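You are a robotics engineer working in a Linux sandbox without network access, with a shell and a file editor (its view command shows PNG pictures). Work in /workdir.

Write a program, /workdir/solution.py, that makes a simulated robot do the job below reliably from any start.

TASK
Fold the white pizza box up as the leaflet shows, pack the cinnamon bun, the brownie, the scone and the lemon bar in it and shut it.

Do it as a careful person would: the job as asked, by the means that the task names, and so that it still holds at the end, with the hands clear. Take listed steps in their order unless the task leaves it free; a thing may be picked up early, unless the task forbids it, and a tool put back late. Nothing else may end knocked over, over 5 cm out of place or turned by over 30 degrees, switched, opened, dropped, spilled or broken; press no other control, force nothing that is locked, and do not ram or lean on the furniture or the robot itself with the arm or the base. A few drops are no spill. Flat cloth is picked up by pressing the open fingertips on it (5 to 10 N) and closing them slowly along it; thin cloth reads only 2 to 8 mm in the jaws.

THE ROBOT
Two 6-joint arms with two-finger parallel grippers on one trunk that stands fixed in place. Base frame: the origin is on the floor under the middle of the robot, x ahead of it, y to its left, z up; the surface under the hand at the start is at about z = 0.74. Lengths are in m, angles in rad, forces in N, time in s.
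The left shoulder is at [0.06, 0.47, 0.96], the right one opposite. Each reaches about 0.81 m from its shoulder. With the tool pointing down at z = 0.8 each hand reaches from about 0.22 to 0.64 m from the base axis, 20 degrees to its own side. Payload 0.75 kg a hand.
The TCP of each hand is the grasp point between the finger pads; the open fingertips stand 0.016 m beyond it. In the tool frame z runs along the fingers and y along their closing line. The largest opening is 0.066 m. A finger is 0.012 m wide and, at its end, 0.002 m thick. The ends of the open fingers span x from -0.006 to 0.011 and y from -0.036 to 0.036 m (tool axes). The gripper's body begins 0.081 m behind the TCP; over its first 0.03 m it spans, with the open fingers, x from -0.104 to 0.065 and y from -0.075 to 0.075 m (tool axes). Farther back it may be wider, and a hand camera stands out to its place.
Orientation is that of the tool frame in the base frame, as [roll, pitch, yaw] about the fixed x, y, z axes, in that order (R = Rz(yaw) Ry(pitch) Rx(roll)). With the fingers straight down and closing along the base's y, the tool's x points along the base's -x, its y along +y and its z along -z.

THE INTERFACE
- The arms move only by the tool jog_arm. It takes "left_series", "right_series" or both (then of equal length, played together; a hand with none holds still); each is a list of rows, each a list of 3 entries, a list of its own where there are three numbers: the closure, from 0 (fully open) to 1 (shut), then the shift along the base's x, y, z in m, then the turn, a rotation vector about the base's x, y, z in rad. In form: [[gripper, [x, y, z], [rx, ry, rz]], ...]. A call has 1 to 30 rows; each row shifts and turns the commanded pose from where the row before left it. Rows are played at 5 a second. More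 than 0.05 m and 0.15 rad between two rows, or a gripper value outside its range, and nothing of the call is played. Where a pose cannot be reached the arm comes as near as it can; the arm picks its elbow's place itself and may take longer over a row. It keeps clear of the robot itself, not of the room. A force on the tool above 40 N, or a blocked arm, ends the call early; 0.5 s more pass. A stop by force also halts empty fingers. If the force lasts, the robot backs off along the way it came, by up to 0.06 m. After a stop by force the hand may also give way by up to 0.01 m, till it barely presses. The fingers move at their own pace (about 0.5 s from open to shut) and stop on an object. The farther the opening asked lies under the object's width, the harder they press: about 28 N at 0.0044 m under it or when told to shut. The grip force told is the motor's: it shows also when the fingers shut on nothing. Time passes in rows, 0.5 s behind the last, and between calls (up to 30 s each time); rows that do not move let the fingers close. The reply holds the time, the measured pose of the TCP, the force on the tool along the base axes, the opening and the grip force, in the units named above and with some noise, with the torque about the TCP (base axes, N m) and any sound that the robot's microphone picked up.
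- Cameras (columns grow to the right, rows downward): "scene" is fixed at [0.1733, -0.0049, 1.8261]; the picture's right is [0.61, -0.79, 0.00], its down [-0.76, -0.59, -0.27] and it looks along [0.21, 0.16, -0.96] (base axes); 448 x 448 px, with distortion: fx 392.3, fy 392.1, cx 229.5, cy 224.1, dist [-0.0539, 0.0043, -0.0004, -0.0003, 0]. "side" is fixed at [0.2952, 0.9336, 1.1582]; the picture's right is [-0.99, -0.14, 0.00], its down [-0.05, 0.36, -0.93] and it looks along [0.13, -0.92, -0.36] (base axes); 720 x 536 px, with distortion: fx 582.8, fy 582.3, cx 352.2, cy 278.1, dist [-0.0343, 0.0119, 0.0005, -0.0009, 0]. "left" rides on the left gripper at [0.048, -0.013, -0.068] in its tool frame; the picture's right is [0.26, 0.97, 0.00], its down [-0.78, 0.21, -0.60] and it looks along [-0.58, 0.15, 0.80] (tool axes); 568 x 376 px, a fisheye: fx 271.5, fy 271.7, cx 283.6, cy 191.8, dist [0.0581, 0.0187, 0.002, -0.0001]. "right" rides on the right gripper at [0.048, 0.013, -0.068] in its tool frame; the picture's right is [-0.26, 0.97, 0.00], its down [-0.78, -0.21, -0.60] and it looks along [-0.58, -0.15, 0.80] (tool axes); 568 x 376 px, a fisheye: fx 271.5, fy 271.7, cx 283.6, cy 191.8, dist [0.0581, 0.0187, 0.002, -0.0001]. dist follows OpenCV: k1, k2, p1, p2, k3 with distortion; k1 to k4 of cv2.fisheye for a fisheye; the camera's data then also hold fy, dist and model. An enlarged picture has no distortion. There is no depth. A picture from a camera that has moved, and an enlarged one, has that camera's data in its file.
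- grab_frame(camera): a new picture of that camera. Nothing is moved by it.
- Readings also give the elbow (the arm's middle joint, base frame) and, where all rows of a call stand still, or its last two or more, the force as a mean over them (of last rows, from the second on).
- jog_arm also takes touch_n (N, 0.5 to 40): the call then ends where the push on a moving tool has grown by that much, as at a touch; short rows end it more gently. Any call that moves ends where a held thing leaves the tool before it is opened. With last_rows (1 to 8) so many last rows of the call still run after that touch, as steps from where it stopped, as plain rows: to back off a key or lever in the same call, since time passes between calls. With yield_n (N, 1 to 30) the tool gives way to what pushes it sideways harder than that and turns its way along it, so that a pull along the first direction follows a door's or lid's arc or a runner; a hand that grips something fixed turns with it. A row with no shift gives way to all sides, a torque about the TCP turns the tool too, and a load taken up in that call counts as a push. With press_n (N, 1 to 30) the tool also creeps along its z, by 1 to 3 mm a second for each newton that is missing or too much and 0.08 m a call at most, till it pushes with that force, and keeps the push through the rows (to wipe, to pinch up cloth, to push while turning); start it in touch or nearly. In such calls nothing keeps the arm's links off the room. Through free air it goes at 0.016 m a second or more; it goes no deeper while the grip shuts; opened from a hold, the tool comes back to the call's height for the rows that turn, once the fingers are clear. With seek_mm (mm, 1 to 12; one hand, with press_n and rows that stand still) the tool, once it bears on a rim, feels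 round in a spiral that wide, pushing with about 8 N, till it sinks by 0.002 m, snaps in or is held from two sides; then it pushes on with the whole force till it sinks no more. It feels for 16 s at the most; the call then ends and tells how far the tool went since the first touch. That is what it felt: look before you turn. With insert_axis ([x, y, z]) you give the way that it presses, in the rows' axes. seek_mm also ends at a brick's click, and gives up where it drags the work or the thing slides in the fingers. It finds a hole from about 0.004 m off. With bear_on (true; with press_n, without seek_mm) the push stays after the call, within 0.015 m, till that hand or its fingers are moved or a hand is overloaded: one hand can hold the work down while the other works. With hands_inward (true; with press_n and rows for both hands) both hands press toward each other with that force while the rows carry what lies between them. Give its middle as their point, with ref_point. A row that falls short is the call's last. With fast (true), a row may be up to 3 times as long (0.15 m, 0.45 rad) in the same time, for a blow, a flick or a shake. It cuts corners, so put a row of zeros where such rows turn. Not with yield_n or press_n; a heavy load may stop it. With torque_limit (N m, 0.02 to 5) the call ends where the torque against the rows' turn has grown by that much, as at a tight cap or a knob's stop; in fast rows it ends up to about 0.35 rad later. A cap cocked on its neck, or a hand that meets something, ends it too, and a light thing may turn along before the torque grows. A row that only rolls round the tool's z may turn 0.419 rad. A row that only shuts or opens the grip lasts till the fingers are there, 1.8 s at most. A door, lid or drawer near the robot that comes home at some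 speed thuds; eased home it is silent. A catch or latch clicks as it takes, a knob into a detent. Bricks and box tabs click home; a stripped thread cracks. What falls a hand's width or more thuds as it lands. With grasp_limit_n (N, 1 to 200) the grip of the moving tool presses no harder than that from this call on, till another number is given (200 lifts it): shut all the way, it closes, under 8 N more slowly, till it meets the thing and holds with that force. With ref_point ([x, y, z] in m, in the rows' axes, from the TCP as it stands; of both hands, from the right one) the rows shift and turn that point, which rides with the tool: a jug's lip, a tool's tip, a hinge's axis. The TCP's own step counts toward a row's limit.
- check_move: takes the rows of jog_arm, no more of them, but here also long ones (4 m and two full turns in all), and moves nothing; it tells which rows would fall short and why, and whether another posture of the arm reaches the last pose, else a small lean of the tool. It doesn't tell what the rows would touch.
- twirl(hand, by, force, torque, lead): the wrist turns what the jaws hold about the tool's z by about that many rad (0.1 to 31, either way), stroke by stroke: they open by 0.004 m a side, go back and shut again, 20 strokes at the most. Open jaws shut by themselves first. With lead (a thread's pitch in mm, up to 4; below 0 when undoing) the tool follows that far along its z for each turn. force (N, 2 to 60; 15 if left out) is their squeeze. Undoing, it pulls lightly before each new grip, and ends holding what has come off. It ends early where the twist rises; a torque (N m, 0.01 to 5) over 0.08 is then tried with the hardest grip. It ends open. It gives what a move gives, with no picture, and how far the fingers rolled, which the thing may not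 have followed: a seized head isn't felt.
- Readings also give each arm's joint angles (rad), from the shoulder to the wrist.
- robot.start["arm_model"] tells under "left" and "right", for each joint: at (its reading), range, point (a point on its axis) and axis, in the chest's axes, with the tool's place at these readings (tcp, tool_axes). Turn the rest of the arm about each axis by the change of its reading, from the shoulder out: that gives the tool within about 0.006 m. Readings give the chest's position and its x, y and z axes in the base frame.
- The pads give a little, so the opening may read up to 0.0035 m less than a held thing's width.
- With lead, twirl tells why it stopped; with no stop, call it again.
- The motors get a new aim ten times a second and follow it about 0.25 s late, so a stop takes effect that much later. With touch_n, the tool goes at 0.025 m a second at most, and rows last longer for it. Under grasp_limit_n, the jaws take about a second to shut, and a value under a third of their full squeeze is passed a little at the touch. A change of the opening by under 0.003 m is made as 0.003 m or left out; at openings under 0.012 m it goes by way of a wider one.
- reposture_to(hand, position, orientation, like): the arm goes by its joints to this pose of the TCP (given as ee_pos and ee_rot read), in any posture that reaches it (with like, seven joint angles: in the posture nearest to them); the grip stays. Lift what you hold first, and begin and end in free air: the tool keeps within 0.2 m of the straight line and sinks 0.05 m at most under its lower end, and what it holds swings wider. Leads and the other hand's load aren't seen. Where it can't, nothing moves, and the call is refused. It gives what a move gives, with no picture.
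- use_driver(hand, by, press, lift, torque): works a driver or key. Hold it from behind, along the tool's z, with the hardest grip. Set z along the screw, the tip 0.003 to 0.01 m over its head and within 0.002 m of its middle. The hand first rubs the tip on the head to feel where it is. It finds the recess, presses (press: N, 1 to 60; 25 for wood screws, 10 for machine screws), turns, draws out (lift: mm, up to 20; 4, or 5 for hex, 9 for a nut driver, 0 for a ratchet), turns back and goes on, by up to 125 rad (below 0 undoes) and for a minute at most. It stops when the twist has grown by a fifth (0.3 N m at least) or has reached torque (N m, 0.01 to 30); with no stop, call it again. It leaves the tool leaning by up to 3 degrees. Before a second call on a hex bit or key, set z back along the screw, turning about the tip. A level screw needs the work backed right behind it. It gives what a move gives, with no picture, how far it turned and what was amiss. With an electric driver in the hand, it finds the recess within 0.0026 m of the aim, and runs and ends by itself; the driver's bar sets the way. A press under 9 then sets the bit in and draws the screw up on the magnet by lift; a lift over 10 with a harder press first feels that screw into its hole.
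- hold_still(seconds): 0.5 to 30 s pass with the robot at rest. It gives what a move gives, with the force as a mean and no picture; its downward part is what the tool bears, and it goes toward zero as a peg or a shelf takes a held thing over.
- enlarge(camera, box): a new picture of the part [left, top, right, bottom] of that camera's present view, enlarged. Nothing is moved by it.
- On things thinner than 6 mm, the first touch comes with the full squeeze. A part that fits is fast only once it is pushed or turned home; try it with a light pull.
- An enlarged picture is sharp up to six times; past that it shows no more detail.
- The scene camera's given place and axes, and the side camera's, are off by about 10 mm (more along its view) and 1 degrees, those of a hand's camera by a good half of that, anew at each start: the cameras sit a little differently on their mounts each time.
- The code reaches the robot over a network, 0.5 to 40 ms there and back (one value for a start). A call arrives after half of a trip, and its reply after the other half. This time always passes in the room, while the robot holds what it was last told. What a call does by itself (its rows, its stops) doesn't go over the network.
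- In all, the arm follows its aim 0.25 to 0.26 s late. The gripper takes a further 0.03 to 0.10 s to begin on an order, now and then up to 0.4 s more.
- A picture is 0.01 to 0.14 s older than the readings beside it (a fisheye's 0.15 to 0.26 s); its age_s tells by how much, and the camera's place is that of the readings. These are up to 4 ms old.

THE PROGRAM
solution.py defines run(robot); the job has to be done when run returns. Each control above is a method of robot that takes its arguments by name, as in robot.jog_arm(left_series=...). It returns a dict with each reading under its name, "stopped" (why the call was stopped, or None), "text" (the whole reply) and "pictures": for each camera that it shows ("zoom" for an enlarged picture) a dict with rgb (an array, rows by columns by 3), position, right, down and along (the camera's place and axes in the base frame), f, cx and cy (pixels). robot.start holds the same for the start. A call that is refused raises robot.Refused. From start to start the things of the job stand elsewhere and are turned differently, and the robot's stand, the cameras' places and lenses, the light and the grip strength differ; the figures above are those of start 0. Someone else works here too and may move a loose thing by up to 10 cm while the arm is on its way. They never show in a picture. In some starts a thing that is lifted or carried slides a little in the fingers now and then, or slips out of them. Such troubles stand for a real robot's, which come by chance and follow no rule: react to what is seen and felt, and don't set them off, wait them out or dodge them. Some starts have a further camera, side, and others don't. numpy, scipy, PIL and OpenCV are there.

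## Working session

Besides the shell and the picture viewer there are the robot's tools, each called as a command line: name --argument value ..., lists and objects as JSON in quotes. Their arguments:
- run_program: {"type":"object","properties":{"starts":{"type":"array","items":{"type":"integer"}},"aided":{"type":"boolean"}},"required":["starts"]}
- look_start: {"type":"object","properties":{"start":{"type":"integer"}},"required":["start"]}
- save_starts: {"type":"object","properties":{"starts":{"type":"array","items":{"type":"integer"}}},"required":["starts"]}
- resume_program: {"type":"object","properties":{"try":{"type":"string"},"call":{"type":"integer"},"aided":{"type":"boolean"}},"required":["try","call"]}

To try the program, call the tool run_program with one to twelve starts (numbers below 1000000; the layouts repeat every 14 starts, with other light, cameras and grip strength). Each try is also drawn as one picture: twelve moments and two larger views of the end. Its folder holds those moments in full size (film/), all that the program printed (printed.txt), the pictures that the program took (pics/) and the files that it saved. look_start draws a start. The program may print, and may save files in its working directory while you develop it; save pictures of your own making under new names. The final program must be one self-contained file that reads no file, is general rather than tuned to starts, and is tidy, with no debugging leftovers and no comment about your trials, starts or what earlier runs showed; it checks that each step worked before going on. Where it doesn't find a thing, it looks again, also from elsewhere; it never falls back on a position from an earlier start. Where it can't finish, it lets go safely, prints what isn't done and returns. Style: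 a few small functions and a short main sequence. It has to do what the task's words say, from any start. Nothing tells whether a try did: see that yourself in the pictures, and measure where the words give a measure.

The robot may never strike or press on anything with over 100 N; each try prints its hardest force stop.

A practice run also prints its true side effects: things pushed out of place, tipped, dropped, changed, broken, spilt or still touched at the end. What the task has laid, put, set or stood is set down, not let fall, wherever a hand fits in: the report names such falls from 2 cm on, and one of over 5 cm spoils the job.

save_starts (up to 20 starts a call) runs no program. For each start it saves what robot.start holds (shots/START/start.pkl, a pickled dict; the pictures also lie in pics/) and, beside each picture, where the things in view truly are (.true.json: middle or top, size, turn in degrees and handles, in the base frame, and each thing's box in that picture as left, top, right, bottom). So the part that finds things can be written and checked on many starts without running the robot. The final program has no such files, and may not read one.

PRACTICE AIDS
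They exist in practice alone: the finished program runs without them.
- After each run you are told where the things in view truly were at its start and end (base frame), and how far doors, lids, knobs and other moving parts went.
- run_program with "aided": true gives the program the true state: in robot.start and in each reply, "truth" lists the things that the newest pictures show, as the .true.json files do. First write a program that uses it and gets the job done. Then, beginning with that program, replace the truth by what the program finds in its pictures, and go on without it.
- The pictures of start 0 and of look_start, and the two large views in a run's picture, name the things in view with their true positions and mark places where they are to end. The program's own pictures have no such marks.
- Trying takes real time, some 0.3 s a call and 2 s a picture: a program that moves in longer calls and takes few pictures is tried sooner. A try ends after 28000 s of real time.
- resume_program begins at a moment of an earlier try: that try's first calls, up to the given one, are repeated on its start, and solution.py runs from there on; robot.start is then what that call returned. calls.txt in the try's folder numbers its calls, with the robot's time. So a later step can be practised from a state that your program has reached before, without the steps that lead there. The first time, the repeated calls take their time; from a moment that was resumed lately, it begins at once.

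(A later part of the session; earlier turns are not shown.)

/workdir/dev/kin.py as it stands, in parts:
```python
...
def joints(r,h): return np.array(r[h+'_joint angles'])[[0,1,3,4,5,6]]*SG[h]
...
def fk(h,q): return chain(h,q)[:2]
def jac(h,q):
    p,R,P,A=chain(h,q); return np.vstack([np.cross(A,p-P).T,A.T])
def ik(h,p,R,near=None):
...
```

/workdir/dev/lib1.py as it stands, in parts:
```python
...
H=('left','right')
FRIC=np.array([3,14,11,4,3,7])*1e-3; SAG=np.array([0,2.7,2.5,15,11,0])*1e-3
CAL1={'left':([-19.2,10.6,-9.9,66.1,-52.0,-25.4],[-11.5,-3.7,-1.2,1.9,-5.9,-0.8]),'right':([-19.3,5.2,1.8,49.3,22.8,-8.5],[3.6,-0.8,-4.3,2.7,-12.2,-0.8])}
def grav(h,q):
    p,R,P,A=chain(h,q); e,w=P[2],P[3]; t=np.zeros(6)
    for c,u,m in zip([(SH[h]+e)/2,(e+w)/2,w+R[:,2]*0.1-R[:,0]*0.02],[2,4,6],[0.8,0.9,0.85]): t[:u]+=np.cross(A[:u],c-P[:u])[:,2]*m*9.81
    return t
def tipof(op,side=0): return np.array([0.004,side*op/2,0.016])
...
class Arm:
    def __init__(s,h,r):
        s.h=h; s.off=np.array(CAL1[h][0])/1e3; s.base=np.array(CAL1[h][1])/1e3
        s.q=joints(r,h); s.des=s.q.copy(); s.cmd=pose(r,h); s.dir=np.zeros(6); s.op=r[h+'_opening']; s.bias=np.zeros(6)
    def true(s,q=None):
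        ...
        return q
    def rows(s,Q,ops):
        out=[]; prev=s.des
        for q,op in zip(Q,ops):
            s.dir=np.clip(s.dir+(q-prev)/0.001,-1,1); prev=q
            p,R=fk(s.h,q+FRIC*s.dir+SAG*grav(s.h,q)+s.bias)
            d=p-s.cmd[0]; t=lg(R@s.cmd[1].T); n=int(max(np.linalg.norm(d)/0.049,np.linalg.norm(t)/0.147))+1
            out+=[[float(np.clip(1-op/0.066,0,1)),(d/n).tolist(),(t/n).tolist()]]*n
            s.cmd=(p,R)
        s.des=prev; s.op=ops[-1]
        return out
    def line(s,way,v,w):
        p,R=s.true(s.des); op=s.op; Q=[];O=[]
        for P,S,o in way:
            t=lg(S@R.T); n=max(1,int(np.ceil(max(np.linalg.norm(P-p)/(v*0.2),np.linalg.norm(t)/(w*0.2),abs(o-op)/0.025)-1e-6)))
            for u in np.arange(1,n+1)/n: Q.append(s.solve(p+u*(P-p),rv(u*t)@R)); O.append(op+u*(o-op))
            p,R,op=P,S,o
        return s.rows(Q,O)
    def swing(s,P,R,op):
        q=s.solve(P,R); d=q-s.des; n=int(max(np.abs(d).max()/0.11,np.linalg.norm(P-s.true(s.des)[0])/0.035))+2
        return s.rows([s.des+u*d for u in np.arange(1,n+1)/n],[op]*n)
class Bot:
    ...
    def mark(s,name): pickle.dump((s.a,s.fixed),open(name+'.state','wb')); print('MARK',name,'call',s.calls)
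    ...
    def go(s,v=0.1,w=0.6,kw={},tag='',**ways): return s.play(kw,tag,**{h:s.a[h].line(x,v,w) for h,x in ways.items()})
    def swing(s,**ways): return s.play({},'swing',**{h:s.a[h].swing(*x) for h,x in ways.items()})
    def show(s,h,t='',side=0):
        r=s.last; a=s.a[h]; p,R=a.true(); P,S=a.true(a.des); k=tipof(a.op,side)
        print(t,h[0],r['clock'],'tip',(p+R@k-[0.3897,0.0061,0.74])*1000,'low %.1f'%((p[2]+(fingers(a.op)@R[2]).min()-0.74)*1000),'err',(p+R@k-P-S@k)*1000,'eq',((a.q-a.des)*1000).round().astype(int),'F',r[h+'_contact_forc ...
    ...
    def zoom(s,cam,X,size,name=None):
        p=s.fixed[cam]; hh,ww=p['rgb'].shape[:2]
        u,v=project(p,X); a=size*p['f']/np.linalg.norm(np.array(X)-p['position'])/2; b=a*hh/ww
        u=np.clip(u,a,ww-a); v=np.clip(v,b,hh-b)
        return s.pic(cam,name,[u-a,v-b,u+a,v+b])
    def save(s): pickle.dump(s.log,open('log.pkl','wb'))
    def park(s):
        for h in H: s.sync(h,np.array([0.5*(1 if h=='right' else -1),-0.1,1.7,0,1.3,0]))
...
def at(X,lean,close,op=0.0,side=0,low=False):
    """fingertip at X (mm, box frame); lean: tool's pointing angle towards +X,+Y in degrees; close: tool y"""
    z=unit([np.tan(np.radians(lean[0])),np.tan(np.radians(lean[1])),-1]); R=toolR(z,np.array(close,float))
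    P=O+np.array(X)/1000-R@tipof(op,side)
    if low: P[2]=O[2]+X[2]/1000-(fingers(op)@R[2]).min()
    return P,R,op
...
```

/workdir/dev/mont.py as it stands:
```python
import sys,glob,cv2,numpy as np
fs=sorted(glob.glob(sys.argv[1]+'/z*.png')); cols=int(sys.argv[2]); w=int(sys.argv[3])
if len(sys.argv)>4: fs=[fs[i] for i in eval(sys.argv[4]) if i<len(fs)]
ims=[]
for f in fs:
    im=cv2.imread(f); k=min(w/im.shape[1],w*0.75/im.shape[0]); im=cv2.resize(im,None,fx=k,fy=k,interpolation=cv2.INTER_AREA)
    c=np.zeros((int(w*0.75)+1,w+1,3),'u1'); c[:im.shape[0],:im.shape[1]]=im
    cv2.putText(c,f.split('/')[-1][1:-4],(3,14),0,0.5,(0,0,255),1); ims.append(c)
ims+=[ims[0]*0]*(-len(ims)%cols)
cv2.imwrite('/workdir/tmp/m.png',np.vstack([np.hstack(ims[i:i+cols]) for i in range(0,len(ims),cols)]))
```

View /workdir/runs/007_start1/film.png

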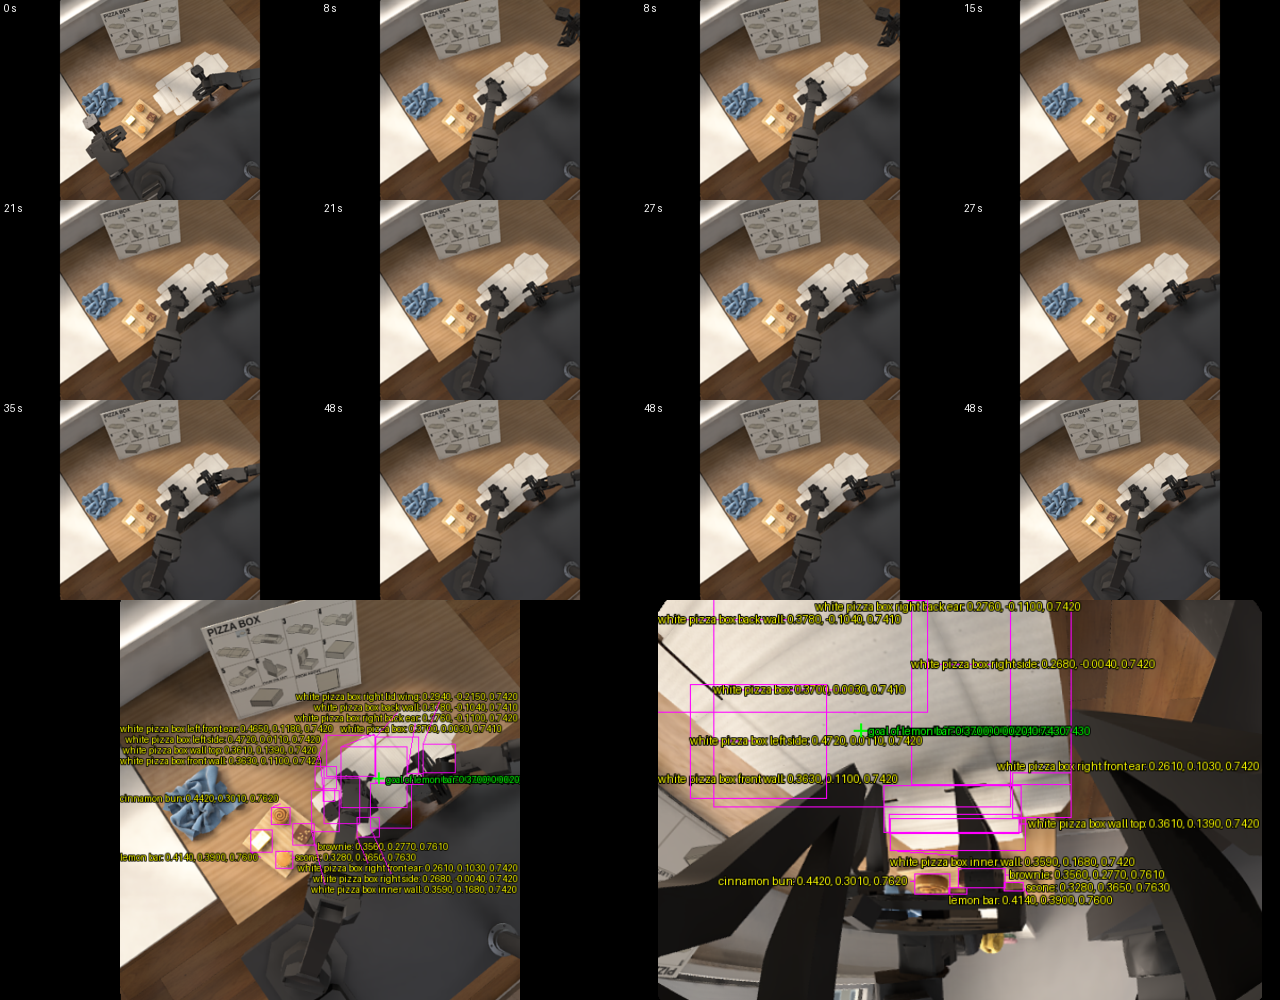

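```bash
cd /workdir; cat > solution.py <<'EOF'
import sys; sys.path.append('/workdir/dev')
from lib1 import *
def run(robot):
    b=Bot(robot); b.park()
    op=0.066
    hl=lambda z:at([40,0,z],(15,-25),[-1,0,0],op,0,True)
    f=lambda x,z,t=8:at([x,-35,z],(t,15),[-1,0,0],op,1,True)
    b.swing(left=hl(40),right=f(-133,40))
    b.go(left=[hl(10),hl(-12)],right=[f(-131,10)],v=0.05); b.show('left')
    look=lambda:b.zoom('side',O+[-0.1,-0.03,0.025],0.14)
    for z in (-2,-4,-6):
        b.go(right=[f(-131,z)],v=0.03); b.show('right','z%d'%z,1)
    look(); b.mark('down')
    for x,z in ((-120,-6),(-119,-5),(-118,-4),(-117,-3),(-116,-2),(-116,0),(-116,3),(-115,8)):
        b.go(right=[f(x,z)],v=0.01); b.show('right','x%d z%d'%(x,z),1); look()
    b.save()
EOF
```

```text
(no output)
```

run_program --starts '[1]' --aided true

```text
start 1: the program ran to its end; ended at 19 s after 24 calls; force stops 0; side effects: bun box is still touched; picture: runs/008_start1/film.png
truly, at the start (base frame, m): white pizza box middle [0.39, 0.006, 0.741], turned 180.0 degrees; cinnamon bun middle [0.442, 0.301, 0.762], turned 17.0 degrees; white pizza box inside top [0.39, 0.004, 0.743], turned 180.0 degrees; brownie middle [0.356, 0.277, 0.761], turned 23.0 degrees; scone middle [0.328, 0.365, 0.763], turned 37.0 degrees; lemon bar middle [0.414, 0.39, 0.76], turned 102.0 degrees; white pizza box right side middle [0.287, 0.006, 0.741], turned to -0.0 degrees (shut 90.0, open 0.0); white pizza box right back ear middle [0.287, -0.101, 0.741], turned to 0.0 degrees (shut 90.0, open 0.0); white pizza box right front ear middle [0.288, 0.114, 0.741], turned to -0.0 degrees (shut 90.0, open 0.0); white pizza box back wall middle [0.389, -0.101, 0.741], turned to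 -0.0 degrees (shut 90.0, open 0.0); white pizza box front wall middle [0.39, 0.113, 0.741], turned to -0.0 degrees (shut 90.0, open 0.0); white pizza box wall top middle [0.39, 0.142, 0.741], turned to -0.0 degrees (shut 90.0, open 0.0); white pizza box right lid wing middle [0.298, -0.206, 0.741], turned to 0.0 degrees (shut 90.0, open 0.0); white pizza box left side middle [0.492, 0.006, 0.741], turned to -0.0 degrees (shut 90.0, open 0.0); white pizza box inner wall middle [0.39, 0.171, 0.741], turned to 0.0 degrees (shut 90.0, open 0.0); white pizza box lid middle [0.389, -0.203, 0.741], turned to 0.0 degrees (shut 90.0, open 0.0)
truly, at the end (base frame, m): white pizza box middle [0.396, -0.002, 0.741], turned 180.0 degrees; cinnamon bun middle [0.442, 0.301, 0.762], turned 17.0 degrees; white pizza box inside top [0.396, -0.004, 0.743], turned 180.0 degrees; brownie middle [0.356, 0.277, 0.761], turned 23.0 degrees; scone middle [0.328, 0.365, 0.763], turned 37.0 degrees; lemon bar middle [0.414, 0.39, 0.76], turned 102.0 degrees; white pizza box right side middle [0.294, -0.002, 0.742], turned to 0.3 degrees (shut 90.0, open 0.0); white pizza box left side middle [0.498, -0.002, 0.742], turned to 0.0 degrees (shut 90.0, open 0.0); white pizza box right back ear middle [0.293, -0.108, 0.742], turned to 0.0 degrees (shut 90.0, open 0.0); white pizza box front wall middle [0.396, 0.105, 0.742], turned to 0.0 degrees (shut 90.0, open 0.0); white pizza box left front ear middle [0.498, 0.105, 0.742], turned to 0.0 degrees (shut 90.0, open 0.0); white pizza box back wall middle [0.395, -0.109, 0.741], turned to 0.0 degrees (shut 90.0, open 0.0); white pizza box wall top middle [0.396, 0.134, 0.742], turned to -0.0 degrees (shut 90.0, open 0.0); white pizza box left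 back ear middle [0.497, -0.109, 0.742], turned to 0.0 degrees (shut 90.0, open 0.0); white pizza box right front ear middle [0.294, 0.106, 0.742], turned to 0.0 degrees (shut 90.0, open 0.0); white pizza box inner wall middle [0.396, 0.163, 0.742], turned to -0.0 degrees (shut 90.0, open 0.0)
truly, parts that move: white pizza box right side turns from 90 (shut) to 0 (open) degrees: -0 at the start, -0 to 0.3 on the way, 0.3 at the end; white pizza box right back ear turns from 90 (shut) to 0 (open) degrees: 0 at the start, 0 to 0 on the way, 0 at the end; white pizza box right front ear turns from 90 (shut) to 0 (open) degrees: -0 at the start, -0 to -0 on the way, 0 at the end; white pizza box back wall turns from 90 (shut) to 0 (open) degrees: -0 at the start, -0 to -0 on the way, 0 at the end; white pizza box front wall turns from 90 (shut) to 0 (open) degrees: -0 at the start, -0 to -0 on the way, 0 at the end; white pizza box wall top turns from 90 (shut) to 0 (open) degrees: -0 at the start, -0 to -0 on the way, -0 at the end; white pizza box right lid wing turns from 90 (shut) to 0 (open) degrees: 0 at the start, 0 to 0 on the way, 0 at the end; white pizza box left side turns from 90 (shut) to 0 (open) degrees: -0 at the start, -0 to -0 on the way, 0 at the end
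 l 9.4 tip [43.9 -5.7 11.1] low 0.9 err [ 3.9 -5.7 13.4] eq [  1 -17 -10 -13   3  10] F [-5.9, 7.0, 12.7] op 0.066
z-2 r 10.3 tip [-132.9  -36.8   -1.4] low -3.0 err [-1.9 -1.8 -1. ] eq [ 3 -2  7 -5 -1  3] F [-0.8, -2.2, 5.0] op 0.066
z-4 r 11.1 tip [-132.9  -36.8   -1.4] low -3.0 err [-1.9 -1.8  1. ] eq [ 3 -6  7 -6  3  3] F [-2.0, -3.3, 8.2] op 0.066
z-6 r 11.8 tip [-133.8  -36.2   -1.1] low -2.7 err [-2.8 -1.2  3.2] eq [  2 -11   7  10   7 -14] F [-3.5, -7.4, 10.8] op 0.066
   T1 BOX[0.395, -0.001, 0.741],180,0 rs=0 ls=0 rbe=0 fw=0 lfe=0 bw=0 wt=0 lbe=0 rfe=0 iw=0
MARK down call 8
x-120 z-6 r 13.5 tip [-129.3  -32.5   -1.7] low -3.3 err [-9.3  2.5  2.7] eq [ 17  -7   1  10  13 -10] F [-9.6, -11.3, 11.3] op 0.066
   T2 BOX[0.395, -0.001, 0.741],180,0 rs=0 ls=0 rbe=0 fw=0 lfe=0 bw=0 wt=0 rfe=0 lbe=0 iw=0
x-119 z-5 r 14.3 tip [-120.7  -32.5   -0.5] low -2.1 err [-1.7  2.5  2.9] eq [ 3 -4 -4 11  5 -9] F [-2.9, -4.5, -2.1] op 0.066
   T3 BOX[0.395, -0.002, 0.741],180,0 rs=0 ls=0 rbe=0 fw=0 lfe=0 bw=0 wt=0 rfe=0 lbe=0 iw=0
x-118 z-4 r 15.0 tip [-120.   -32.2    0.1] low -1.5 err [-2.   2.8  2.5] eq [ 7 -3 -6 -4  6  6] F [-1.2, -1.8, -2.7] op 0.066
   T4 BOX[0.395, -0.002, 0.741],180,0 rs=0 ls=0 rbe=0 fw=0 lfe=0 bw=0 wt=0 rfe=0 lbe=0 iw=0
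x-117 z-3 r 15.8 tip [-120.3  -32.1    0.1] low -1.6 err [-3.3  2.9  1.4] eq [10 -2 -3 -7  3  8] F [-3.2, -0.9, -2.4] op 0.066
   T5 BOX[0.396, -0.002, 0.741],180,0 rs=0 ls=0 rbe=0 fw=0 lfe=0 bw=0 wt=0 rfe=0 lbe=0 iw=0
x-116 z-2 r 16.5 tip [-120.   -32.2    0.1] low -1.5 err [-4.   2.8  0.5] eq [11 -1 -1 -6 -1 11] F [-1.6, -1.3, -3.6] op 0.066
   T6 BOX[0.396, -0.002, 0.741],180,0 rs=0 ls=0 rbe=0 fw=0 lfe=0 bw=0 wt=0 rfe=0 lbe=0 iw=0
x-116 z0 r 17.2 tip [-116.3  -32.5    3.7] low 2.0 err [-0.3  2.5  2.1] eq [ 4 -3 -2 -6 -2 11] F [0.1, 0.2, -2.5] op 0.066
   T7 BOX[0.396, -0.002, 0.741],180,0 rs=0 ls=0 rbe=0 fw=0 lfe=0 bw=0 wt=0 rfe=0 lbe=0 iw=0
x-116 z3 r 18.2 tip [-116.7  -33.     5.3] low 3.7 err [-0.7  2.   0.7] eq [ 4  0 -2 -6 -2 11] F [-0.4, 0.4, -4.1] op 0.066
   T8 BOX[0.396, -0.002, 0.741],180,0 rs=0 ls=0 rbe=0 fw=0 lfe=0 bw=0 wt=0 rfe=0 lbe=0 iw=0
x-115 z8 r 19.3 tip [-115.6  -33.    11.1] low 9.5 err [-0.6  2.   1.5] eq [ 4 -2 -2 -6 -2  8] F [-0.7, -0.9, -3.3] op 0.066
   T9 BOX[0.396, -0.002, 0.741],180,0 rs=0 ls=0 rbe=0 fw=0 lfe=0 bw=0 wt=0 lbe=0 rfe=0 iw=0
```

```bash
cd /workdir; python3 dev/mont.py runs/008_start1 3 480 "[0,1,2,3,6,8]"
```

```text
(no output)
```

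View /workdir/tmp/m.png

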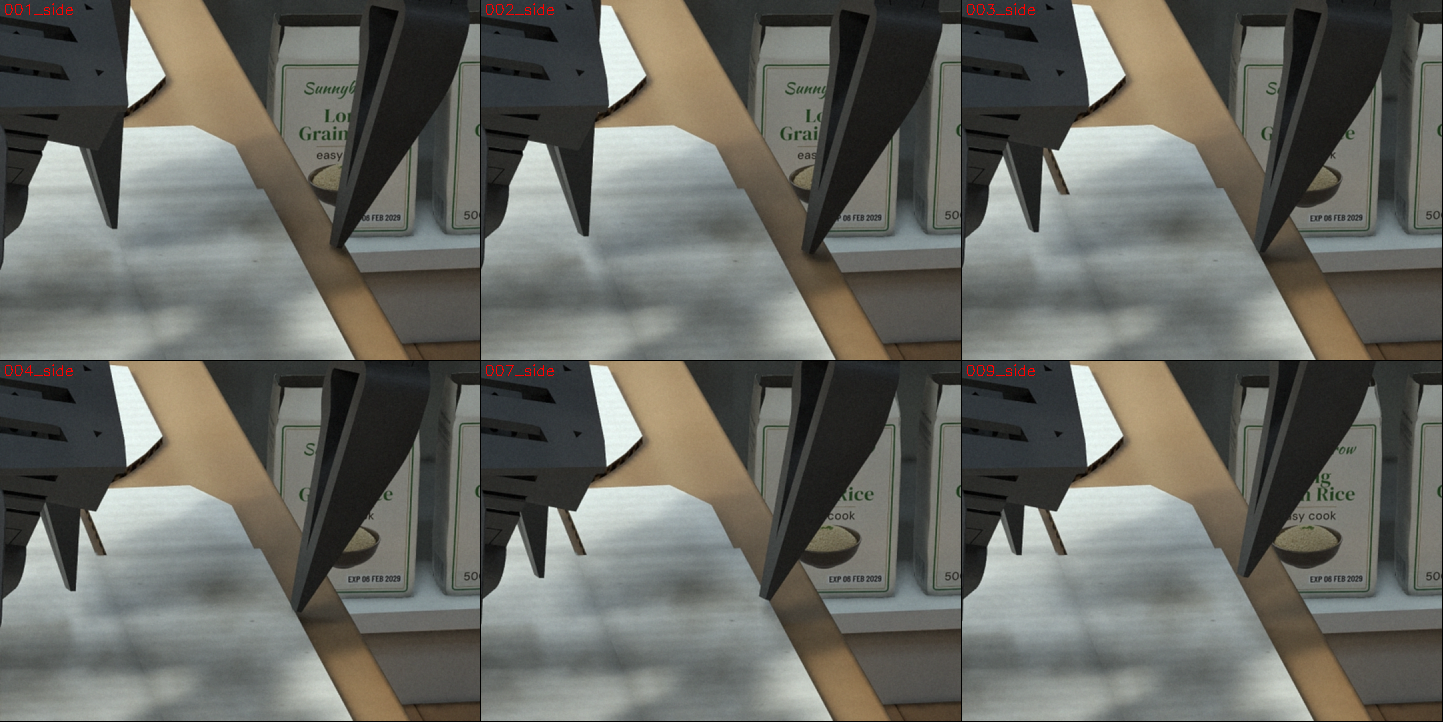

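```bash
cd /workdir; cat > solution.py <<'EOF'
import sys; sys.path.append('/workdir/dev')
from lib1 import *
def run(robot):
    b=Bot(robot); b.park()
    op=0.066
    hl=lambda x,z:at([x,5,z],(0,-25),[-1,0,0],op,0,True)
    f=lambda x,z,t=8:at([x,-35,z],(t,15),[-1,0,0],op,1,True)
    b.swing(left=hl(40,40),right=f(-133,40))
    b.go(left=[hl(40,10)],right=[f(-131,10),f(-131,-7)],v=0.05)
    b.go(left=[hl(38,-12)],v=0.05); b.show('left')
    look=lambda:b.zoom('side',O+[-0.1,-0.03,0.025],0.14)
    look(); b.mark('down')
    b.go(left=[hl(18,-12)],right=[f(-121,-7)],v=0.02); b.show('left'); b.show('right','',1); look()
    for x,z in ((-119,-5),(-118,-3),(-117,0),(-116,3),(-115,8),(-112,15),(-108,25)):
        b.go(right=[f(x,z)],v=0.01); b.show('right','x%d z%d'%(x,z),1); look()
    b.save()
EOF
```

```text
(no output)
```

run_program --starts '[1]' --aided true

```text
start 1: the program ran to its end; ended at 20 s after 22 calls; force stops 0; side effects: bun box is still touched; picture: runs/009_start1/film.png
truly, at the start (base frame, m): white pizza box middle [0.39, 0.006, 0.741], turned 180.0 degrees; cinnamon bun middle [0.442, 0.301, 0.762], turned 17.0 degrees; white pizza box inside top [0.39, 0.004, 0.743], turned 180.0 degrees; brownie middle [0.356, 0.277, 0.761], turned 23.0 degrees; scone middle [0.328, 0.365, 0.763], turned 37.0 degrees; lemon bar middle [0.414, 0.39, 0.76], turned 102.0 degrees; white pizza box right side middle [0.287, 0.006, 0.741], turned to -0.0 degrees (shut 90.0, open 0.0); white pizza box right back ear middle [0.287, -0.101, 0.741], turned to 0.0 degrees (shut 90.0, open 0.0); white pizza box right front ear middle [0.288, 0.114, 0.741], turned to -0.0 degrees (shut 90.0, open 0.0); white pizza box back wall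 middle [0.389, -0.101, 0.741], turned to -0.0 degrees (shut 90.0, open 0.0); white pizza box front wall middle [0.39, 0.113, 0.741], turned to -0.0 degrees (shut 90.0, open 0.0); white pizza box wall top middle [0.39, 0.142, 0.741], turned to -0.0 degrees (shut 90.0, open 0.0); white pizza box right lid wing middle [0.298, -0.206, 0.741], turned to 0.0 degrees (shut 90.0, open 0.0); white pizza box left side middle [0.492, 0.006, 0.741], turned to -0.0 degrees (shut 90.0, open 0.0); white pizza box inner wall middle [0.39, 0.171, 0.741], turned to 0.0 degrees (shut 90.0, open 0.0); white pizza box lid middle [0.389, -0.203, 0.741], turned to 0.0 degrees (shut 90.0, open 0.0)
truly, at the end (base frame, m): white pizza box middle [0.387, 0.005, 0.741], turned -179.0 degrees; cinnamon bun middle [0.442, 0.301, 0.762], turned 17.0 degrees; white pizza box inside top [0.387, 0.004, 0.743], turned -179.0 degrees; brownie middle [0.356, 0.277, 0.761], turned 23.0 degrees; scone middle [0.328, 0.365, 0.763], turned 37.0 degrees; lemon bar middle [0.414, 0.39, 0.76], turned 102.0 degrees; white pizza box right side middle [0.285, 0.003, 0.742], turned to 0.6 degrees (shut 90.0, open 0.0); white pizza box left side middle [0.489, 0.008, 0.742], turned to 0.0 degrees (shut 90.0, open 0.0); white pizza box right back ear middle [0.288, -0.104, 0.742], turned to 0.0 degrees (shut 90.0, open 0.0); white pizza box front wall middle [0.384, 0.113, 0.742], turned to 0.0 degrees (shut 90.0, open 0.0); white pizza box left front ear middle [0.486, 0.115, 0.742], turned to 0.0 degrees (shut 90.0, open 0.0); white pizza box back wall middle [0.39, -0.102, 0.741], turned to 0.0 degrees (shut 90.0, open 0.0); white pizza box wall top middle [0.384, 0.141, 0.742], turned to -0.0 degrees (shut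 90.0, open 0.0); white pizza box left back ear middle [0.492, -0.099, 0.742], turned to 0.0 degrees (shut 90.0, open 0.0); white pizza box right front ear middle [0.282, 0.11, 0.742], turned to 0.0 degrees (shut 90.0, open 0.0); white pizza box inner wall middle [0.383, 0.17, 0.742], turned to -0.0 degrees (shut 90.0, open 0.0)
truly, parts that move: white pizza box right side turns from 90 (shut) to 0 (open) degrees: -0 at the start, -0 to 4.2 on the way, 0.6 at the end; white pizza box right back ear turns from 90 (shut) to 0 (open) degrees: 0 at the start, 0 to 0 on the way, 0 at the end; white pizza box right front ear turns from 90 (shut) to 0 (open) degrees: -0 at the start, -0 to -0 on the way, 0 at the end; white pizza box back wall turns from 90 (shut) to 0 (open) degrees: -0 at the start, -0 to -0 on the way, 0 at the end; white pizza box front wall turns from 90 (shut) to 0 (open) degrees: -0 at the start, -0 to -0 on the way, 0 at the end; white pizza box wall top turns from 90 (shut) to 0 (open) degrees: -0 at the start, -0 to -0 on the way, -0 at the end; white pizza box right lid wing turns from 90 (shut) to 0 (open) degrees: 0 at the start, 0 to 0 on the way, 0 at the end; white pizza box left side turns from 90 (shut) to 0 (open) degrees: -0 at the start, -0 to -0 on the way, 0 at the end
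 l 10.1 tip [40.2  2.1  4.3] low 1.7 err [ 2.2 -2.9 14. ] eq [  2 -24   1 -10   9   8] F [-1.9, 4.8, 14.8] op 0.066
   T1 BOX[0.391, 0.004, 0.741],180,0 rs=0 ls=0 rbe=0 fw=0 lfe=0 wt=0 bw=0 lbe=0 rfe=0 iw=0
MARK down call 6
 l 11.7 tip [33.2  5.3  5.7] low 2.5 err [15.2  0.3 15.3] eq [ 20 -19 -11 -10  -3   5] F [6.5, -4.3, 2.2] op 0.0655
 r 11.7 tip [-130.4  -31.8   -1.3] low -2.9 err [-9.4  3.2  4.1] eq [ 18 -10   2   9  12  -5] F [-8.0, -11.8, 11.0] op 0.066
   T2 BOX[0.385, 0.005, 0.741],-179,0 rs=0 ls=0 rbe=0 fw=0 lfe=0 bw=0 wt=0 lbe=0 rfe=0 iw=0
x-119 z-5 r 12.6 tip [-129.4  -32.    -1.6] low -3.2 err [-10.4   3.    1.8] eq [20 -6  3  7  8 -4] F [-5.1, -3.5, -1.8] op 0.066
   T3 BOX[0.386, 0.006, 0.741],-179,0 rs=0 ls=0 rbe=0 fw=0 lfe=0 bw=0 wt=0 rfe=0 lbe=0 iw=0
x-118 z-3 r 13.6 tip [-129.   -32.    -0.3] low -1.9 err [-11.    3.    1.1] eq [21 -5  3  8  7 -4] F [-6.6, -3.7, -2.3] op 0.066
   T4 BOX[0.386, 0.006, 0.741],-180,0 rs=1 ls=0 rbe=0 fw=0 lfe=0 bw=0 wt=0 rfe=0 lbe=0 iw=0
x-117 z0 r 14.5 tip [-129.3  -31.3    0.4] low -1.2 err [-12.3   3.7  -1.2] eq [23  1  3 11  3 -4] F [-5.0, -1.7, -4.5] op 0.066
   T5 BOX[0.386, 0.006, 0.741],-180,0 rs=1 ls=0 rbe=0 fw=0 lfe=0 bw=0 wt=0 rfe=0 lbe=0 iw=0
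x-116 z3 r 15.4 tip [-128.   -32.9    1.5] low -0.0 err [-12.    2.1  -3.1] eq [21  4  5 11  2 -6] F [-4.6, 0.0, -5.5] op 0.066
   T6 BOX[0.387, 0.006, 0.741],-179,0 rs=4 ls=0 rbe=0 fw=0 lfe=0 bw=0 wt=0 rfe=0 lbe=0 iw=0
x-115 z8 r 16.6 tip [-114.4  -34.    11.9] low 10.2 err [0.6 1.  2.2] eq [-3 -4  0 11 -2 -8] F [-1.0, -0.5, -3.4] op 0.066
   T7 BOX[0.388, 0.006, 0.741],-179,0 rs=0 ls=0 rbe=0 fw=0 bw=0 lfe=0 wt=0 lbe=0 rfe=0 iw=0
x-112 z15 r 17.9 tip [-113.4  -33.8   17.8] low 16.1 err [-1.4  1.2  1.2] eq [  1  -3   1  10  -2 -11] F [-1.3, 0.1, -3.7] op 0.066
   T8 BOX[0.387, 0.005, 0.741],-179,0 rs=0 ls=0 rbe=0 fw=0 lfe=0 bw=0 wt=0 lbe=0 rfe=0 iw=0
x-108 z25 r 19.7 tip [-108.3  -32.3   28.4] low 26.7 err [-0.3  2.7  1.8] eq [ -1   0  -5  17   0 -17] F [-0.5, -0.5, -3.8] op 0.066
   T9 BOX[0.387, 0.005, 0.741],-179,0 rs=0 ls=0 rbe=0 fw=0 lfe=0 bw=0 wt=0 lbe=0 rfe=0 iw=0
```

```bash
cd /workdir; cat > solution.py <<'EOF'
import sys; sys.path.append('/workdir/dev')
from lib1 import *
def run(robot):
    b=Bot(robot,'/workdir/runs/009_start1/down.state')
    op=0.066
    hl=lambda x,z:at([x,5,z],(0,-25),[-1,0,0],op,0,True)
    f=lambda x,z,t=8:at([x,-35,z],(t,15),[-1,0,0],op,1,True)
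    look=lambda:b.zoom('side',O+[-0.1,-0.03,0.025],0.14)
    b.go(left=[hl(0,-22)],right=[f(-102,-7)],v=0.02); b.show('left'); b.show('right','',1); look()
    def to(th,r):
        t=np.radians(th)
        return f(-78-r*np.cos(t),r*np.sin(t)-3)
    for x,z in ((-98,0),(-97,5),(-96,10),(-95,15),(-94,20),(-92,26)):
        b.go(right=[f(x,z)],v=0.01); b.show('right','x%d z%d'%(x,z),1); look()
    b.go(left=[hl(35,-15)],right=[f(-140,22)],v=0.03); look()
    robot.hold_still(seconds=5); look()
    b.save()
EOF
```

```text
(no output)
```

resume_program --try "009_start1" --call 6 --aided true

```text
start 1: the program ran to its end; ended at 28 s after 18 calls; force stops 0; side effects: bun box is still touched; picture: runs/010_start1/film.png
truly, at the start (base frame, m): white pizza box middle [0.39, 0.006, 0.741], turned 180.0 degrees; cinnamon bun middle [0.442, 0.301, 0.762], turned 17.0 degrees; white pizza box inside top [0.39, 0.004, 0.743], turned 180.0 degrees; brownie middle [0.356, 0.277, 0.761], turned 23.0 degrees; scone middle [0.328, 0.365, 0.763], turned 37.0 degrees; lemon bar middle [0.414, 0.39, 0.76], turned 102.0 degrees; white pizza box right side middle [0.287, 0.006, 0.741], turned to -0.0 degrees (shut 90.0, open 0.0); white pizza box right back ear middle [0.287, -0.101, 0.741], turned to 0.0 degrees (shut 90.0, open 0.0); white pizza box right front ear middle [0.288, 0.114, 0.741], turned to -0.0 degrees (shut 90.0, open 0.0); white pizza box back wall middle [0.389, -0.101, 0.741], turned to -0.0 degrees (shut 90.0, open 0.0); white pizza box front wall middle [0.39, 0.113, 0.741], turned to -0.0 degrees (shut 90.0, open 0.0); white pizza box wall top middle [0.39, 0.142, 0.741], turned to -0.0 degrees (shut 90.0, open 0.0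); white pizza box right lid wing middle [0.298, -0.206, 0.741], turned to 0.0 degrees (shut 90.0, open 0.0); white pizza box left side middle [0.492, 0.006, 0.741], turned to -0.0 degrees (shut 90.0, open 0.0); white pizza box inner wall middle [0.39, 0.171, 0.741], turned to 0.0 degrees (shut 90.0, open 0.0); white pizza box lid middle [0.389, -0.203, 0.741], turned to 0.0 degrees (shut 90.0, open 0.0)
truly, at the end (base frame, m): white pizza box middle [0.411, -0.004, 0.741], turned -178.0 degrees; cinnamon bun middle [0.442, 0.301, 0.762], turned 17.0 degrees; white pizza box inside top [0.411, -0.005, 0.743], turned -178.0 degrees; brownie middle [0.356, 0.277, 0.761], turned 23.0 degrees; scone middle [0.328, 0.365, 0.763], turned 37.0 degrees; lemon bar middle [0.414, 0.39, 0.76], turned 102.0 degrees; white pizza box right side middle [0.309, -0.007, 0.742], turned to 0.2 degrees (shut 90.0, open 0.0); white pizza box left side middle [0.513, 0.0, 0.742], turned to 0.0 degrees (shut 90.0, open 0.0); white pizza box front wall middle [0.407, 0.104, 0.742], turned to 0.0 degrees (shut 90.0, open 0.0); white pizza box right back ear middle [0.313, -0.114, 0.742], turned to 0.0 degrees (shut 90.0, open 0.0); white pizza box back wall middle [0.415, -0.111, 0.741], turned to 0.0 degrees (shut 90.0, open 0.0); white pizza box wall top middle [0.406, 0.132, 0.742], turned to 0.0 degrees (shut 90.0, open 0.0); white pizza box left front ear middle [0.509, 0.107, 0.742], turned to 0.0 degrees (shut 90.0, open 0.0); white pizza box right front ear middle [0.305, 0.1, 0.742], turned to 0.0 degrees (shut 90.0, open 0.0); white pizza box left back ear middle [0.517, -0.107, 0.742], turned to 0.0 degrees (shut 90.0, open 0.0); white pizza box inner wall middle [0.405, 0.161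, 0.742], turned to -0.0 degrees (shut 90.0, open 0.0)
truly, parts that move: white pizza box right side turns from 90 (shut) to 0 (open) degrees: -0 at the start, -0 to 3.7 on the way, 0.2 at the end; white pizza box right back ear turns from 90 (shut) to 0 (open) degrees: 0 at the start, 0 to 0 on the way, 0 at the end; white pizza box right front ear turns from 90 (shut) to 0 (open) degrees: -0 at the start, -0 to -0 on the way, 0 at the end; white pizza box back wall turns from 90 (shut) to 0 (open) degrees: -0 at the start, -0 to -0 on the way, 0 at the end; white pizza box front wall turns from 90 (shut) to 0 (open) degrees: -0 at the start, -0 to -0 on the way, 0 at the end; white pizza box wall top turns from 90 (shut) to 0 (open) degrees: -0 at the start, -0 to -0 on the way, 0 at the end; white pizza box right lid wing turns from 90 (shut) to 0 (open) degrees: 0 at the start, 0 to 0 on the way, 0 at the end; white pizza box left side turns from 90 (shut) to 0 (open) degrees: -0 at the start, -0 to -0 on the way, 0 at the end
 l 12.7 tip [30.   7.6  6.1] low 2.1 err [30.   2.6 25.8] eq [ 41 -34 -15 -15 -13   9] F [10.0, -2.6, 7.5] op 0.065
 r 12.7 tip [-127.2  -29.2   -1.6] low -3.1 err [-25.2   5.8   3.8] eq [ 46 -14   7  17  27  -9] F [-15.0, -16.1, 15.9] op 0.066
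   T1 BOX[0.388, 0.006, 0.741],-180,0 rs=0 ls=0 rbe=0 fw=0 lfe=0 wt=0 bw=0 rfe=0 lbe=0 iw=0
x-98 z0 r 14.2 tip [-119.8  -29.1    0.4] low -1.1 err [-21.8   5.9  -1.2] eq [42 -3  9  9  7  1] F [-8.5, -3.6, -2.1] op 0.066
   T2 BOX[0.395, 0.008, 0.741],-179,0 rs=2 rbe=0 ls=0 fw=0 wt=0 lfe=0 bw=0 rfe=0 lbe=0 iw=0
x-97 z5 r 15.3 tip [-115.1  -30.5    2.6] low 1.1 err [-18.1   4.5  -4. ] eq [34  5  5  9  4  0] F [-6.4, -1.2, -4.6] op 0.066
   T3 BOX[0.399, 0.008, 0.741],-178,0 rs=3 rbe=0 ls=0 fw=0 wt=0 bw=0 lfe=0 rfe=0 iw=0 lbe=0
x-96 z10 r 16.5 tip [-100.5  -32.2   12.7] low 11.0 err [-4.5  2.8  1.1] eq [ 9 -2  1  7 -1 -2] F [-0.7, 0.7, -2.4] op 0.066
   T4 BOX[0.4, 0.008, 0.741],-177,0 rs=0 rbe=0 ls=0 fw=0 bw=0 wt=0 lfe=0 rfe=0 iw=0 lbe=0
x-95 z15 r 17.6 tip [-94.3 -33.9  18. ] low 16.4 err [0.7 1.1 1.4] eq [-1 -2 -1  5 -3 -5] F [-0.6, -0.3, -2.9] op 0.066
   T5 BOX[0.4, 0.008, 0.741],-177,0 rs=0 rbe=0 fw=0 ls=0 bw=0 wt=0 lfe=0 rfe=0 iw=0 lbe=0
x-94 z20 r 18.8 tip [-94.2 -33.4  22.8] low 21.1 err [-0.2  1.6  1.1] eq [ 1 -1 -2  4 -2 -7] F [-1.3, 0.5, -3.6] op 0.066
   T6 BOX[0.4, 0.008, 0.741],-177,0 rs=0 rbe=0 fw=0 ls=0 bw=0 wt=0 lfe=0 rfe=0 iw=0 lbe=0
x-92 z26 r 20.1 tip [-93.2 -33.1  28.8] low 27.1 err [-1.2  1.9  1.2] eq [ 3 -2  0  6 -4 -7] F [-0.2, 0.0, -3.3] op 0.066
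   T7 BOX[0.4, 0.008, 0.741],-177,0 rs=0 rbe=0 fw=0 ls=0 bw=0 wt=0 lfe=0 rfe=0 iw=0 lbe=0
   T8 BOX[0.41, -0.003, 0.741],-178,0 rs=0 ls=0 fw=0 rbe=0 bw=0 wt=0 lfe=0 rfe=0 lbe=0 iw=0
   T9 BOX[0.411, -0.004, 0.741],-178,0 rs=0 ls=0 fw=0 rbe=0 bw=0 wt=0 lfe=0 rfe=0 lbe=0 iw=0
```

```bash
cd /workdir; cat > dev/an6.py <<'EOF'
import sys; sys.path.append('dev')
from lib1 import *
import glob
np.set_printoptions(precision=3)
for h in H:
    E=[];T=[];G=[]
    for f in sorted(glob.glob('runs/0*/log.pkl')):
        if '007' in f or int(f[5:8])<5: continue
        for e in pickle.load(open(f,'rb')):
            r=e['r']; q=joints(r,h); qc=ik(h,*e['cmd'][h])
            if qc is None or e['tag']=='sync': continue
            t=jac(h,q).T@np.r_[r[h+'_contact_force'],r[h+'_torque']]
            E.append(q-qc);T.append(t);G.append(grav(h,q))
    E,T,G=map(np.array,(E,T,G)); print(h,len(E))
    for j in range(6):
        A=np.c_[E[:,j],G[:,j],np.ones(len(E))]
        c=np.linalg.lstsq(A,T[:,j],rcond=None)[0]
        print(j,c,'res',np.std(A@c-T[:,j]).round(3),'range',T[:,j].min().round(2),T[:,j].max().round(2),'G',G[:,j].min().round(2),G[:,j].max().round(2))
EOF
python3 dev/an6.py
```

```text
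left 75
0 [84.686  0.    -0.213] res 0.32 range -1.99 3.41 G 0.0 0.0
1 [144.574   2.837  20.715] res 0.973 range -7.24 0.32 G -9.05 -8.0
2 [182.055   2.176   5.417] res 0.529 range -5.35 1.85 G -3.48 -3.1
3 [15.621  0.873 -0.079] res 0.11 range -0.88 0.32 G -0.18 0.06
4 [114.804  -2.046  -0.617] res 0.489 range -2.06 2.15 G -0.36 -0.04
5 [ 0.435  1.097 -0.07 ] res 0.041 range -0.11 0.13 G -0.01 0.07
right 75
0 [71.646  0.    -0.178] res 0.331 range -0.46 3.52 G 0.0 0.0
1 [116.992   0.111  -1.045] res 0.782 range -4.79 3.11 G -8.09 -7.39
2 [160.766   1.335   3.019] res 0.682 range -1.83 4.5 G -3.51 -3.0
3 [7.46  2.022 0.092] res 0.18 range -0.1 0.79 G -0.01 0.07
4 [101.813   3.985   1.753] res 0.494 range -1.02 3.65 G -0.4 -0.34
5 [ 1.864  4.118 -0.131] res 0.059 range -0.15 0.11 G 0.02 0.03
```

```bash
cd /workdir; python3 - <<'EOF'
s=open('dev/lib1.py').read()
s=s.replace("SAG=np.array","KJ=np.array([80,220,200,65,100,30.]); SAG=np.array")
s=s.replace("s.bias=np.zeros(6)","s.bias=np.zeros(6); s.F=np.zeros(3)")
s=s.replace('''    def rows(s,Q,ops):
        out=[]; prev=s.des
        for q,op in zip(Q,ops):
            s.dir=np.clip(s.dir+(q-prev)/0.001,-1,1); prev=q
''','''    def rows(s,Q,ops,Fs=None):
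        out=[]; prev=s.des
        for q,op,F in zip(Q,ops,Fs or [np.zeros(3)]*len(Q)):
            bias=jac(s.h,q).T@np.r_[F,np.cross(fk(s.h,q)[1]@tipof(op,getattr(s,'side',0)),F)]/KJ
            s.dir=np.clip(s.dir+(q+bias-prev-s.bias)/0.001,-1,1); prev=q; s.bias=bias; s.F=F
''')
s=s.replace('''op=s.op; Q=[];O=[]
        for P,S,o in way:''','''op=s.op; Q=[];O=[];Fs=[]; F=s.F
        for P,S,o,*G in way:
            G=np.array(G[0] if G else [0,0,0],float)''')
s=s.replace("abs(o-op)/0.025)","abs(o-op)/0.025,np.linalg.norm(G-F)/5)")
s=s.replace("O.append(op+u*(o-op))","O.append(op+u*(o-op)); Fs.append(F+u*(G-F))")
s=s.replace("p,R,op=P,S,o\n        return s.rows(Q,O)","p,R,op,F=P,S,o,G\n        return s.rows(Q,O,Fs)")
open('dev/lib1.py','w').write(s)
EOF
cat > solution.py <<'EOF'
import sys; sys.path.append('/workdir/dev')
from lib1 import *
def run(robot):
    b=Bot(robot); b.park(); b.R.side=1
    op=0.066
    hl=lambda z,*F:at([40,5,z],(0,-25),[-1,0,0],op,0,True)+F
    f=lambda x,z,*F:at([x,-35,z],(8,15),[-1,0,0],op,1,True)+F
    b.swing(left=hl(40),right=f(-133,40))
    b.go(left=[hl(10),hl(1)],right=[f(-129,10),f(-129,-4,[0,0,-3])],v=0.05)
    b.go(left=[hl(1,[0,0,-22])],v=0.05); b.show('left')
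    look=lambda:b.zoom('side',O+[-0.1,-0.03,0.025],0.14)
    look(); b.mark('down')
    b.go(left=[hl(1,[-8,0,-22])],right=[f(-127,-4,[9,0,-3])],v=0.02); b.show('left'); b.show('right','',1); look()
    def to(th,N,L,r=51):
        t=np.radians(th)
        return f(-76.6-r*np.cos(t),r*np.sin(t)-3,[N,0,L])
    for a in ((5,9,3),(10,9,3),(20,7,2),(30,5,2)):
        b.go(right=[to(*a)],v=0.02); b.show('right',str(a),1); look()
    b.mark('up')
    b.go(left=[hl(1,[0,0,-22])],right=[f(-140,20)],v=0.03); look()
    robot.hold_still(seconds=5); look()
    b.save()
EOF
```

```text
(no output)
```

run_program --starts '[1]' --aided true

```text
start 1: the program ran to its end; ended at 23 s after 20 calls; force stops 0; side effects: bun box is still touched; picture: runs/011_start1/film.png
truly, at the start (base frame, m): white pizza box middle [0.39, 0.006, 0.741], turned 180.0 degrees; cinnamon bun middle [0.442, 0.301, 0.762], turned 17.0 degrees; white pizza box inside top [0.39, 0.004, 0.743], turned 180.0 degrees; brownie middle [0.356, 0.277, 0.761], turned 23.0 degrees; scone middle [0.328, 0.365, 0.763], turned 37.0 degrees; lemon bar middle [0.414, 0.39, 0.76], turned 102.0 degrees; white pizza box right side middle [0.287, 0.006, 0.741], turned to -0.0 degrees (shut 90.0, open 0.0); white pizza box right back ear middle [0.287, -0.101, 0.741], turned to 0.0 degrees (shut 90.0, open 0.0); white pizza box right front ear middle [0.288, 0.114, 0.741], turned to -0.0 degrees (shut 90.0, open 0.0); white pizza box back wall middle [0.389, -0.101, 0.741], turned to -0.0 degrees (shut 90.0, open 0.0); white pizza box front wall middle [0.39, 0.113, 0.741], turned to -0.0 degrees (shut 90.0, open 0.0); white pizza box wall top middle [0.39, 0.142, 0.741], turned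 to -0.0 degrees (shut 90.0, open 0.0); white pizza box right lid wing middle [0.298, -0.206, 0.741], turned to 0.0 degrees (shut 90.0, open 0.0); white pizza box left side middle [0.492, 0.006, 0.741], turned to -0.0 degrees (shut 90.0, open 0.0); white pizza box inner wall middle [0.39, 0.171, 0.741], turned to 0.0 degrees (shut 90.0, open 0.0); white pizza box lid middle [0.389, -0.203, 0.741], turned to 0.0 degrees (shut 90.0, open 0.0)
truly, at the end (base frame, m): white pizza box middle [0.389, 0.006, 0.741], turned 180.0 degrees; cinnamon bun middle [0.442, 0.301, 0.762], turned 17.0 degrees; white pizza box inside top [0.389, 0.005, 0.743], turned 180.0 degrees; brownie middle [0.356, 0.277, 0.761], turned 23.0 degrees; scone middle [0.328, 0.365, 0.763], turned 37.0 degrees; lemon bar middle [0.414, 0.39, 0.76], turned 102.0 degrees; white pizza box right side middle [0.287, 0.006, 0.742], turned to 0.6 degrees (shut 90.0, open 0.0); white pizza box left side middle [0.492, 0.006, 0.742], turned to 0.0 degrees (shut 90.0, open 0.0); white pizza box right back ear middle [0.287, -0.1, 0.742], turned to 0.0 degrees (shut 90.0, open 0.0); white pizza box front wall middle [0.389, 0.114, 0.742], turned to 0.0 degrees (shut 90.0, open 0.0); white pizza box left front ear middle [0.491, 0.114, 0.742], turned to 0.0 degrees (shut 90.0, open 0.0); white pizza box back wall middle [0.389, -0.101, 0.741], turned to 0.0 degrees (shut 90.0, open 0.0); white pizza box wall top middle [0.389, 0.142, 0.742], turned to -0.0 degrees (shut 90.0, open 0.0); white pizza box left back ear middle [0.491, -0.1, 0.742], turned to 0.0 degrees (shut 90.0, open 0.0); white pizza box right front ear middle [0.287, 0.114, 0.742], turned to 0.0 degrees (shut 90.0, open 0.0); white pizza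 box inner wall middle [0.389, 0.171, 0.742], turned to -0.0 degrees (shut 90.0, open 0.0)
truly, parts that move: white pizza box right side turns from 90 (shut) to 0 (open) degrees: -0 at the start, -0 to 1.2 on the way, 0.6 at the end; white pizza box right back ear turns from 90 (shut) to 0 (open) degrees: 0 at the start, 0 to 0 on the way, 0 at the end; white pizza box right front ear turns from 90 (shut) to 0 (open) degrees: -0 at the start, -0 to -0 on the way, 0 at the end; white pizza box back wall turns from 90 (shut) to 0 (open) degrees: -0 at the start, -0 to -0 on the way, 0 at the end; white pizza box front wall turns from 90 (shut) to 0 (open) degrees: -0 at the start, -0 to -0 on the way, 0 at the end; white pizza box wall top turns from 90 (shut) to 0 (open) degrees: -0 at the start, -0 to -0 on the way, -0 at the end; white pizza box right lid wing turns from 90 (shut) to 0 (open) degrees: 0 at the start, 0 to 0 on the way, 0 at the end; white pizza box left side turns from 90 (shut) to 0 (open) degrees: -0 at the start, -0 to -0 on the way, 0 at the end
 l 10.5 tip [39.7  3.3  4.1] low 1.6 err [-0.3 -1.7  0.8] eq [-2 -2  2 -4 -7  5] F [2.5, -3.6, 26.0] op 0.0658
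   T1 BOX[0.39, 0.006, 0.741],180,0 rs=0 ls=0 rbe=0 fw=0 lfe=0 bw=0 wt=0 lbe=0 rfe=0 iw=0
MARK down call 6
 l 11.5 tip [38.9  3.8  4.1] low 1.7 err [-1.1 -1.2  0.8] eq [-2 -4  6 -6 -7  7] F [11.7, -1.8, 27.2] op 0.0658
 r 11.5 tip [-125.1  -36.1    1.5] low -0.1 err [ 1.9 -1.1  3.9] eq [ -3 -11   4  -6   3  -4] F [-12.6, -4.5, 0.7] op 0.066
   T2 BOX[0.39, 0.006, 0.741],-180,0 rs=1 ls=0 rbe=0 fw=0 lfe=0 bw=0 wt=0 lbe=0 rfe=0 iw=0
(5, 9, 3) r 12.6 tip [-96.2 -37.4  14.5] low 12.7 err [31.2 -2.4 11.4] eq [-54 -12 -21 -21  -2   8] F [0.9, 0.5, -3.2] op 0.066
   T3 BOX[0.39, 0.006, 0.741],-180,0 rs=0 ls=0 rbe=0 bw=0 fw=0 lfe=0 wt=0 lbe=0 iw=0 rfe=0
(10, 9, 3) r 13.6 tip [-96.9 -36.9  18.6] low 16.8 err [29.9 -1.9 11.2] eq [-52 -11 -20 -13  -6  -6] F [-0.3, -0.9, -2.9] op 0.066
   T4 BOX[0.39, 0.006, 0.741],-180,0 ls=0 rs=0 rbe=0 fw=0 bw=0 lfe=0 wt=0 lbe=0 iw=0 rfe=0
(20, 7, 2) r 14.7 tip [-101.9  -34.7   25.2] low 23.4 err [22.6  0.3  9.1] eq [-37  -9 -16 -12  -9   4] F [0.1, 0.9, -3.8] op 0.066
   T5 BOX[0.39, 0.006, 0.741],-180,0 ls=0 rs=0 rbe=0 fw=0 bw=0 lfe=0 wt=0 lbe=0 iw=0 rfe=0
(30, 5, 2) r 15.9 tip [-104.   -34.9   31.2] low 29.4 err [16.7  0.1  7.1] eq [-30  -8 -10   1 -10  -9] F [0.5, 0.1, -4.2] op 0.066
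   T6 BOX[0.39, 0.006, 0.741],180,0 ls=0 rs=0 rbe=0 fw=0 lfe=0 bw=0 wt=0 lbe=0 iw=0 rfe=0
MARK up call 16
   T7 BOX[0.389, 0.006, 0.741],180,0 rs=0 ls=0 rbe=0 fw=0 lfe=0 bw=0 wt=0 lbe=0 rfe=0 iw=0
   T8 BOX[0.389, 0.006, 0.741],180,0 rs=0 ls=0 rbe=0 fw=0 lfe=0 bw=0 wt=0 lbe=0 rfe=0 iw=0
```

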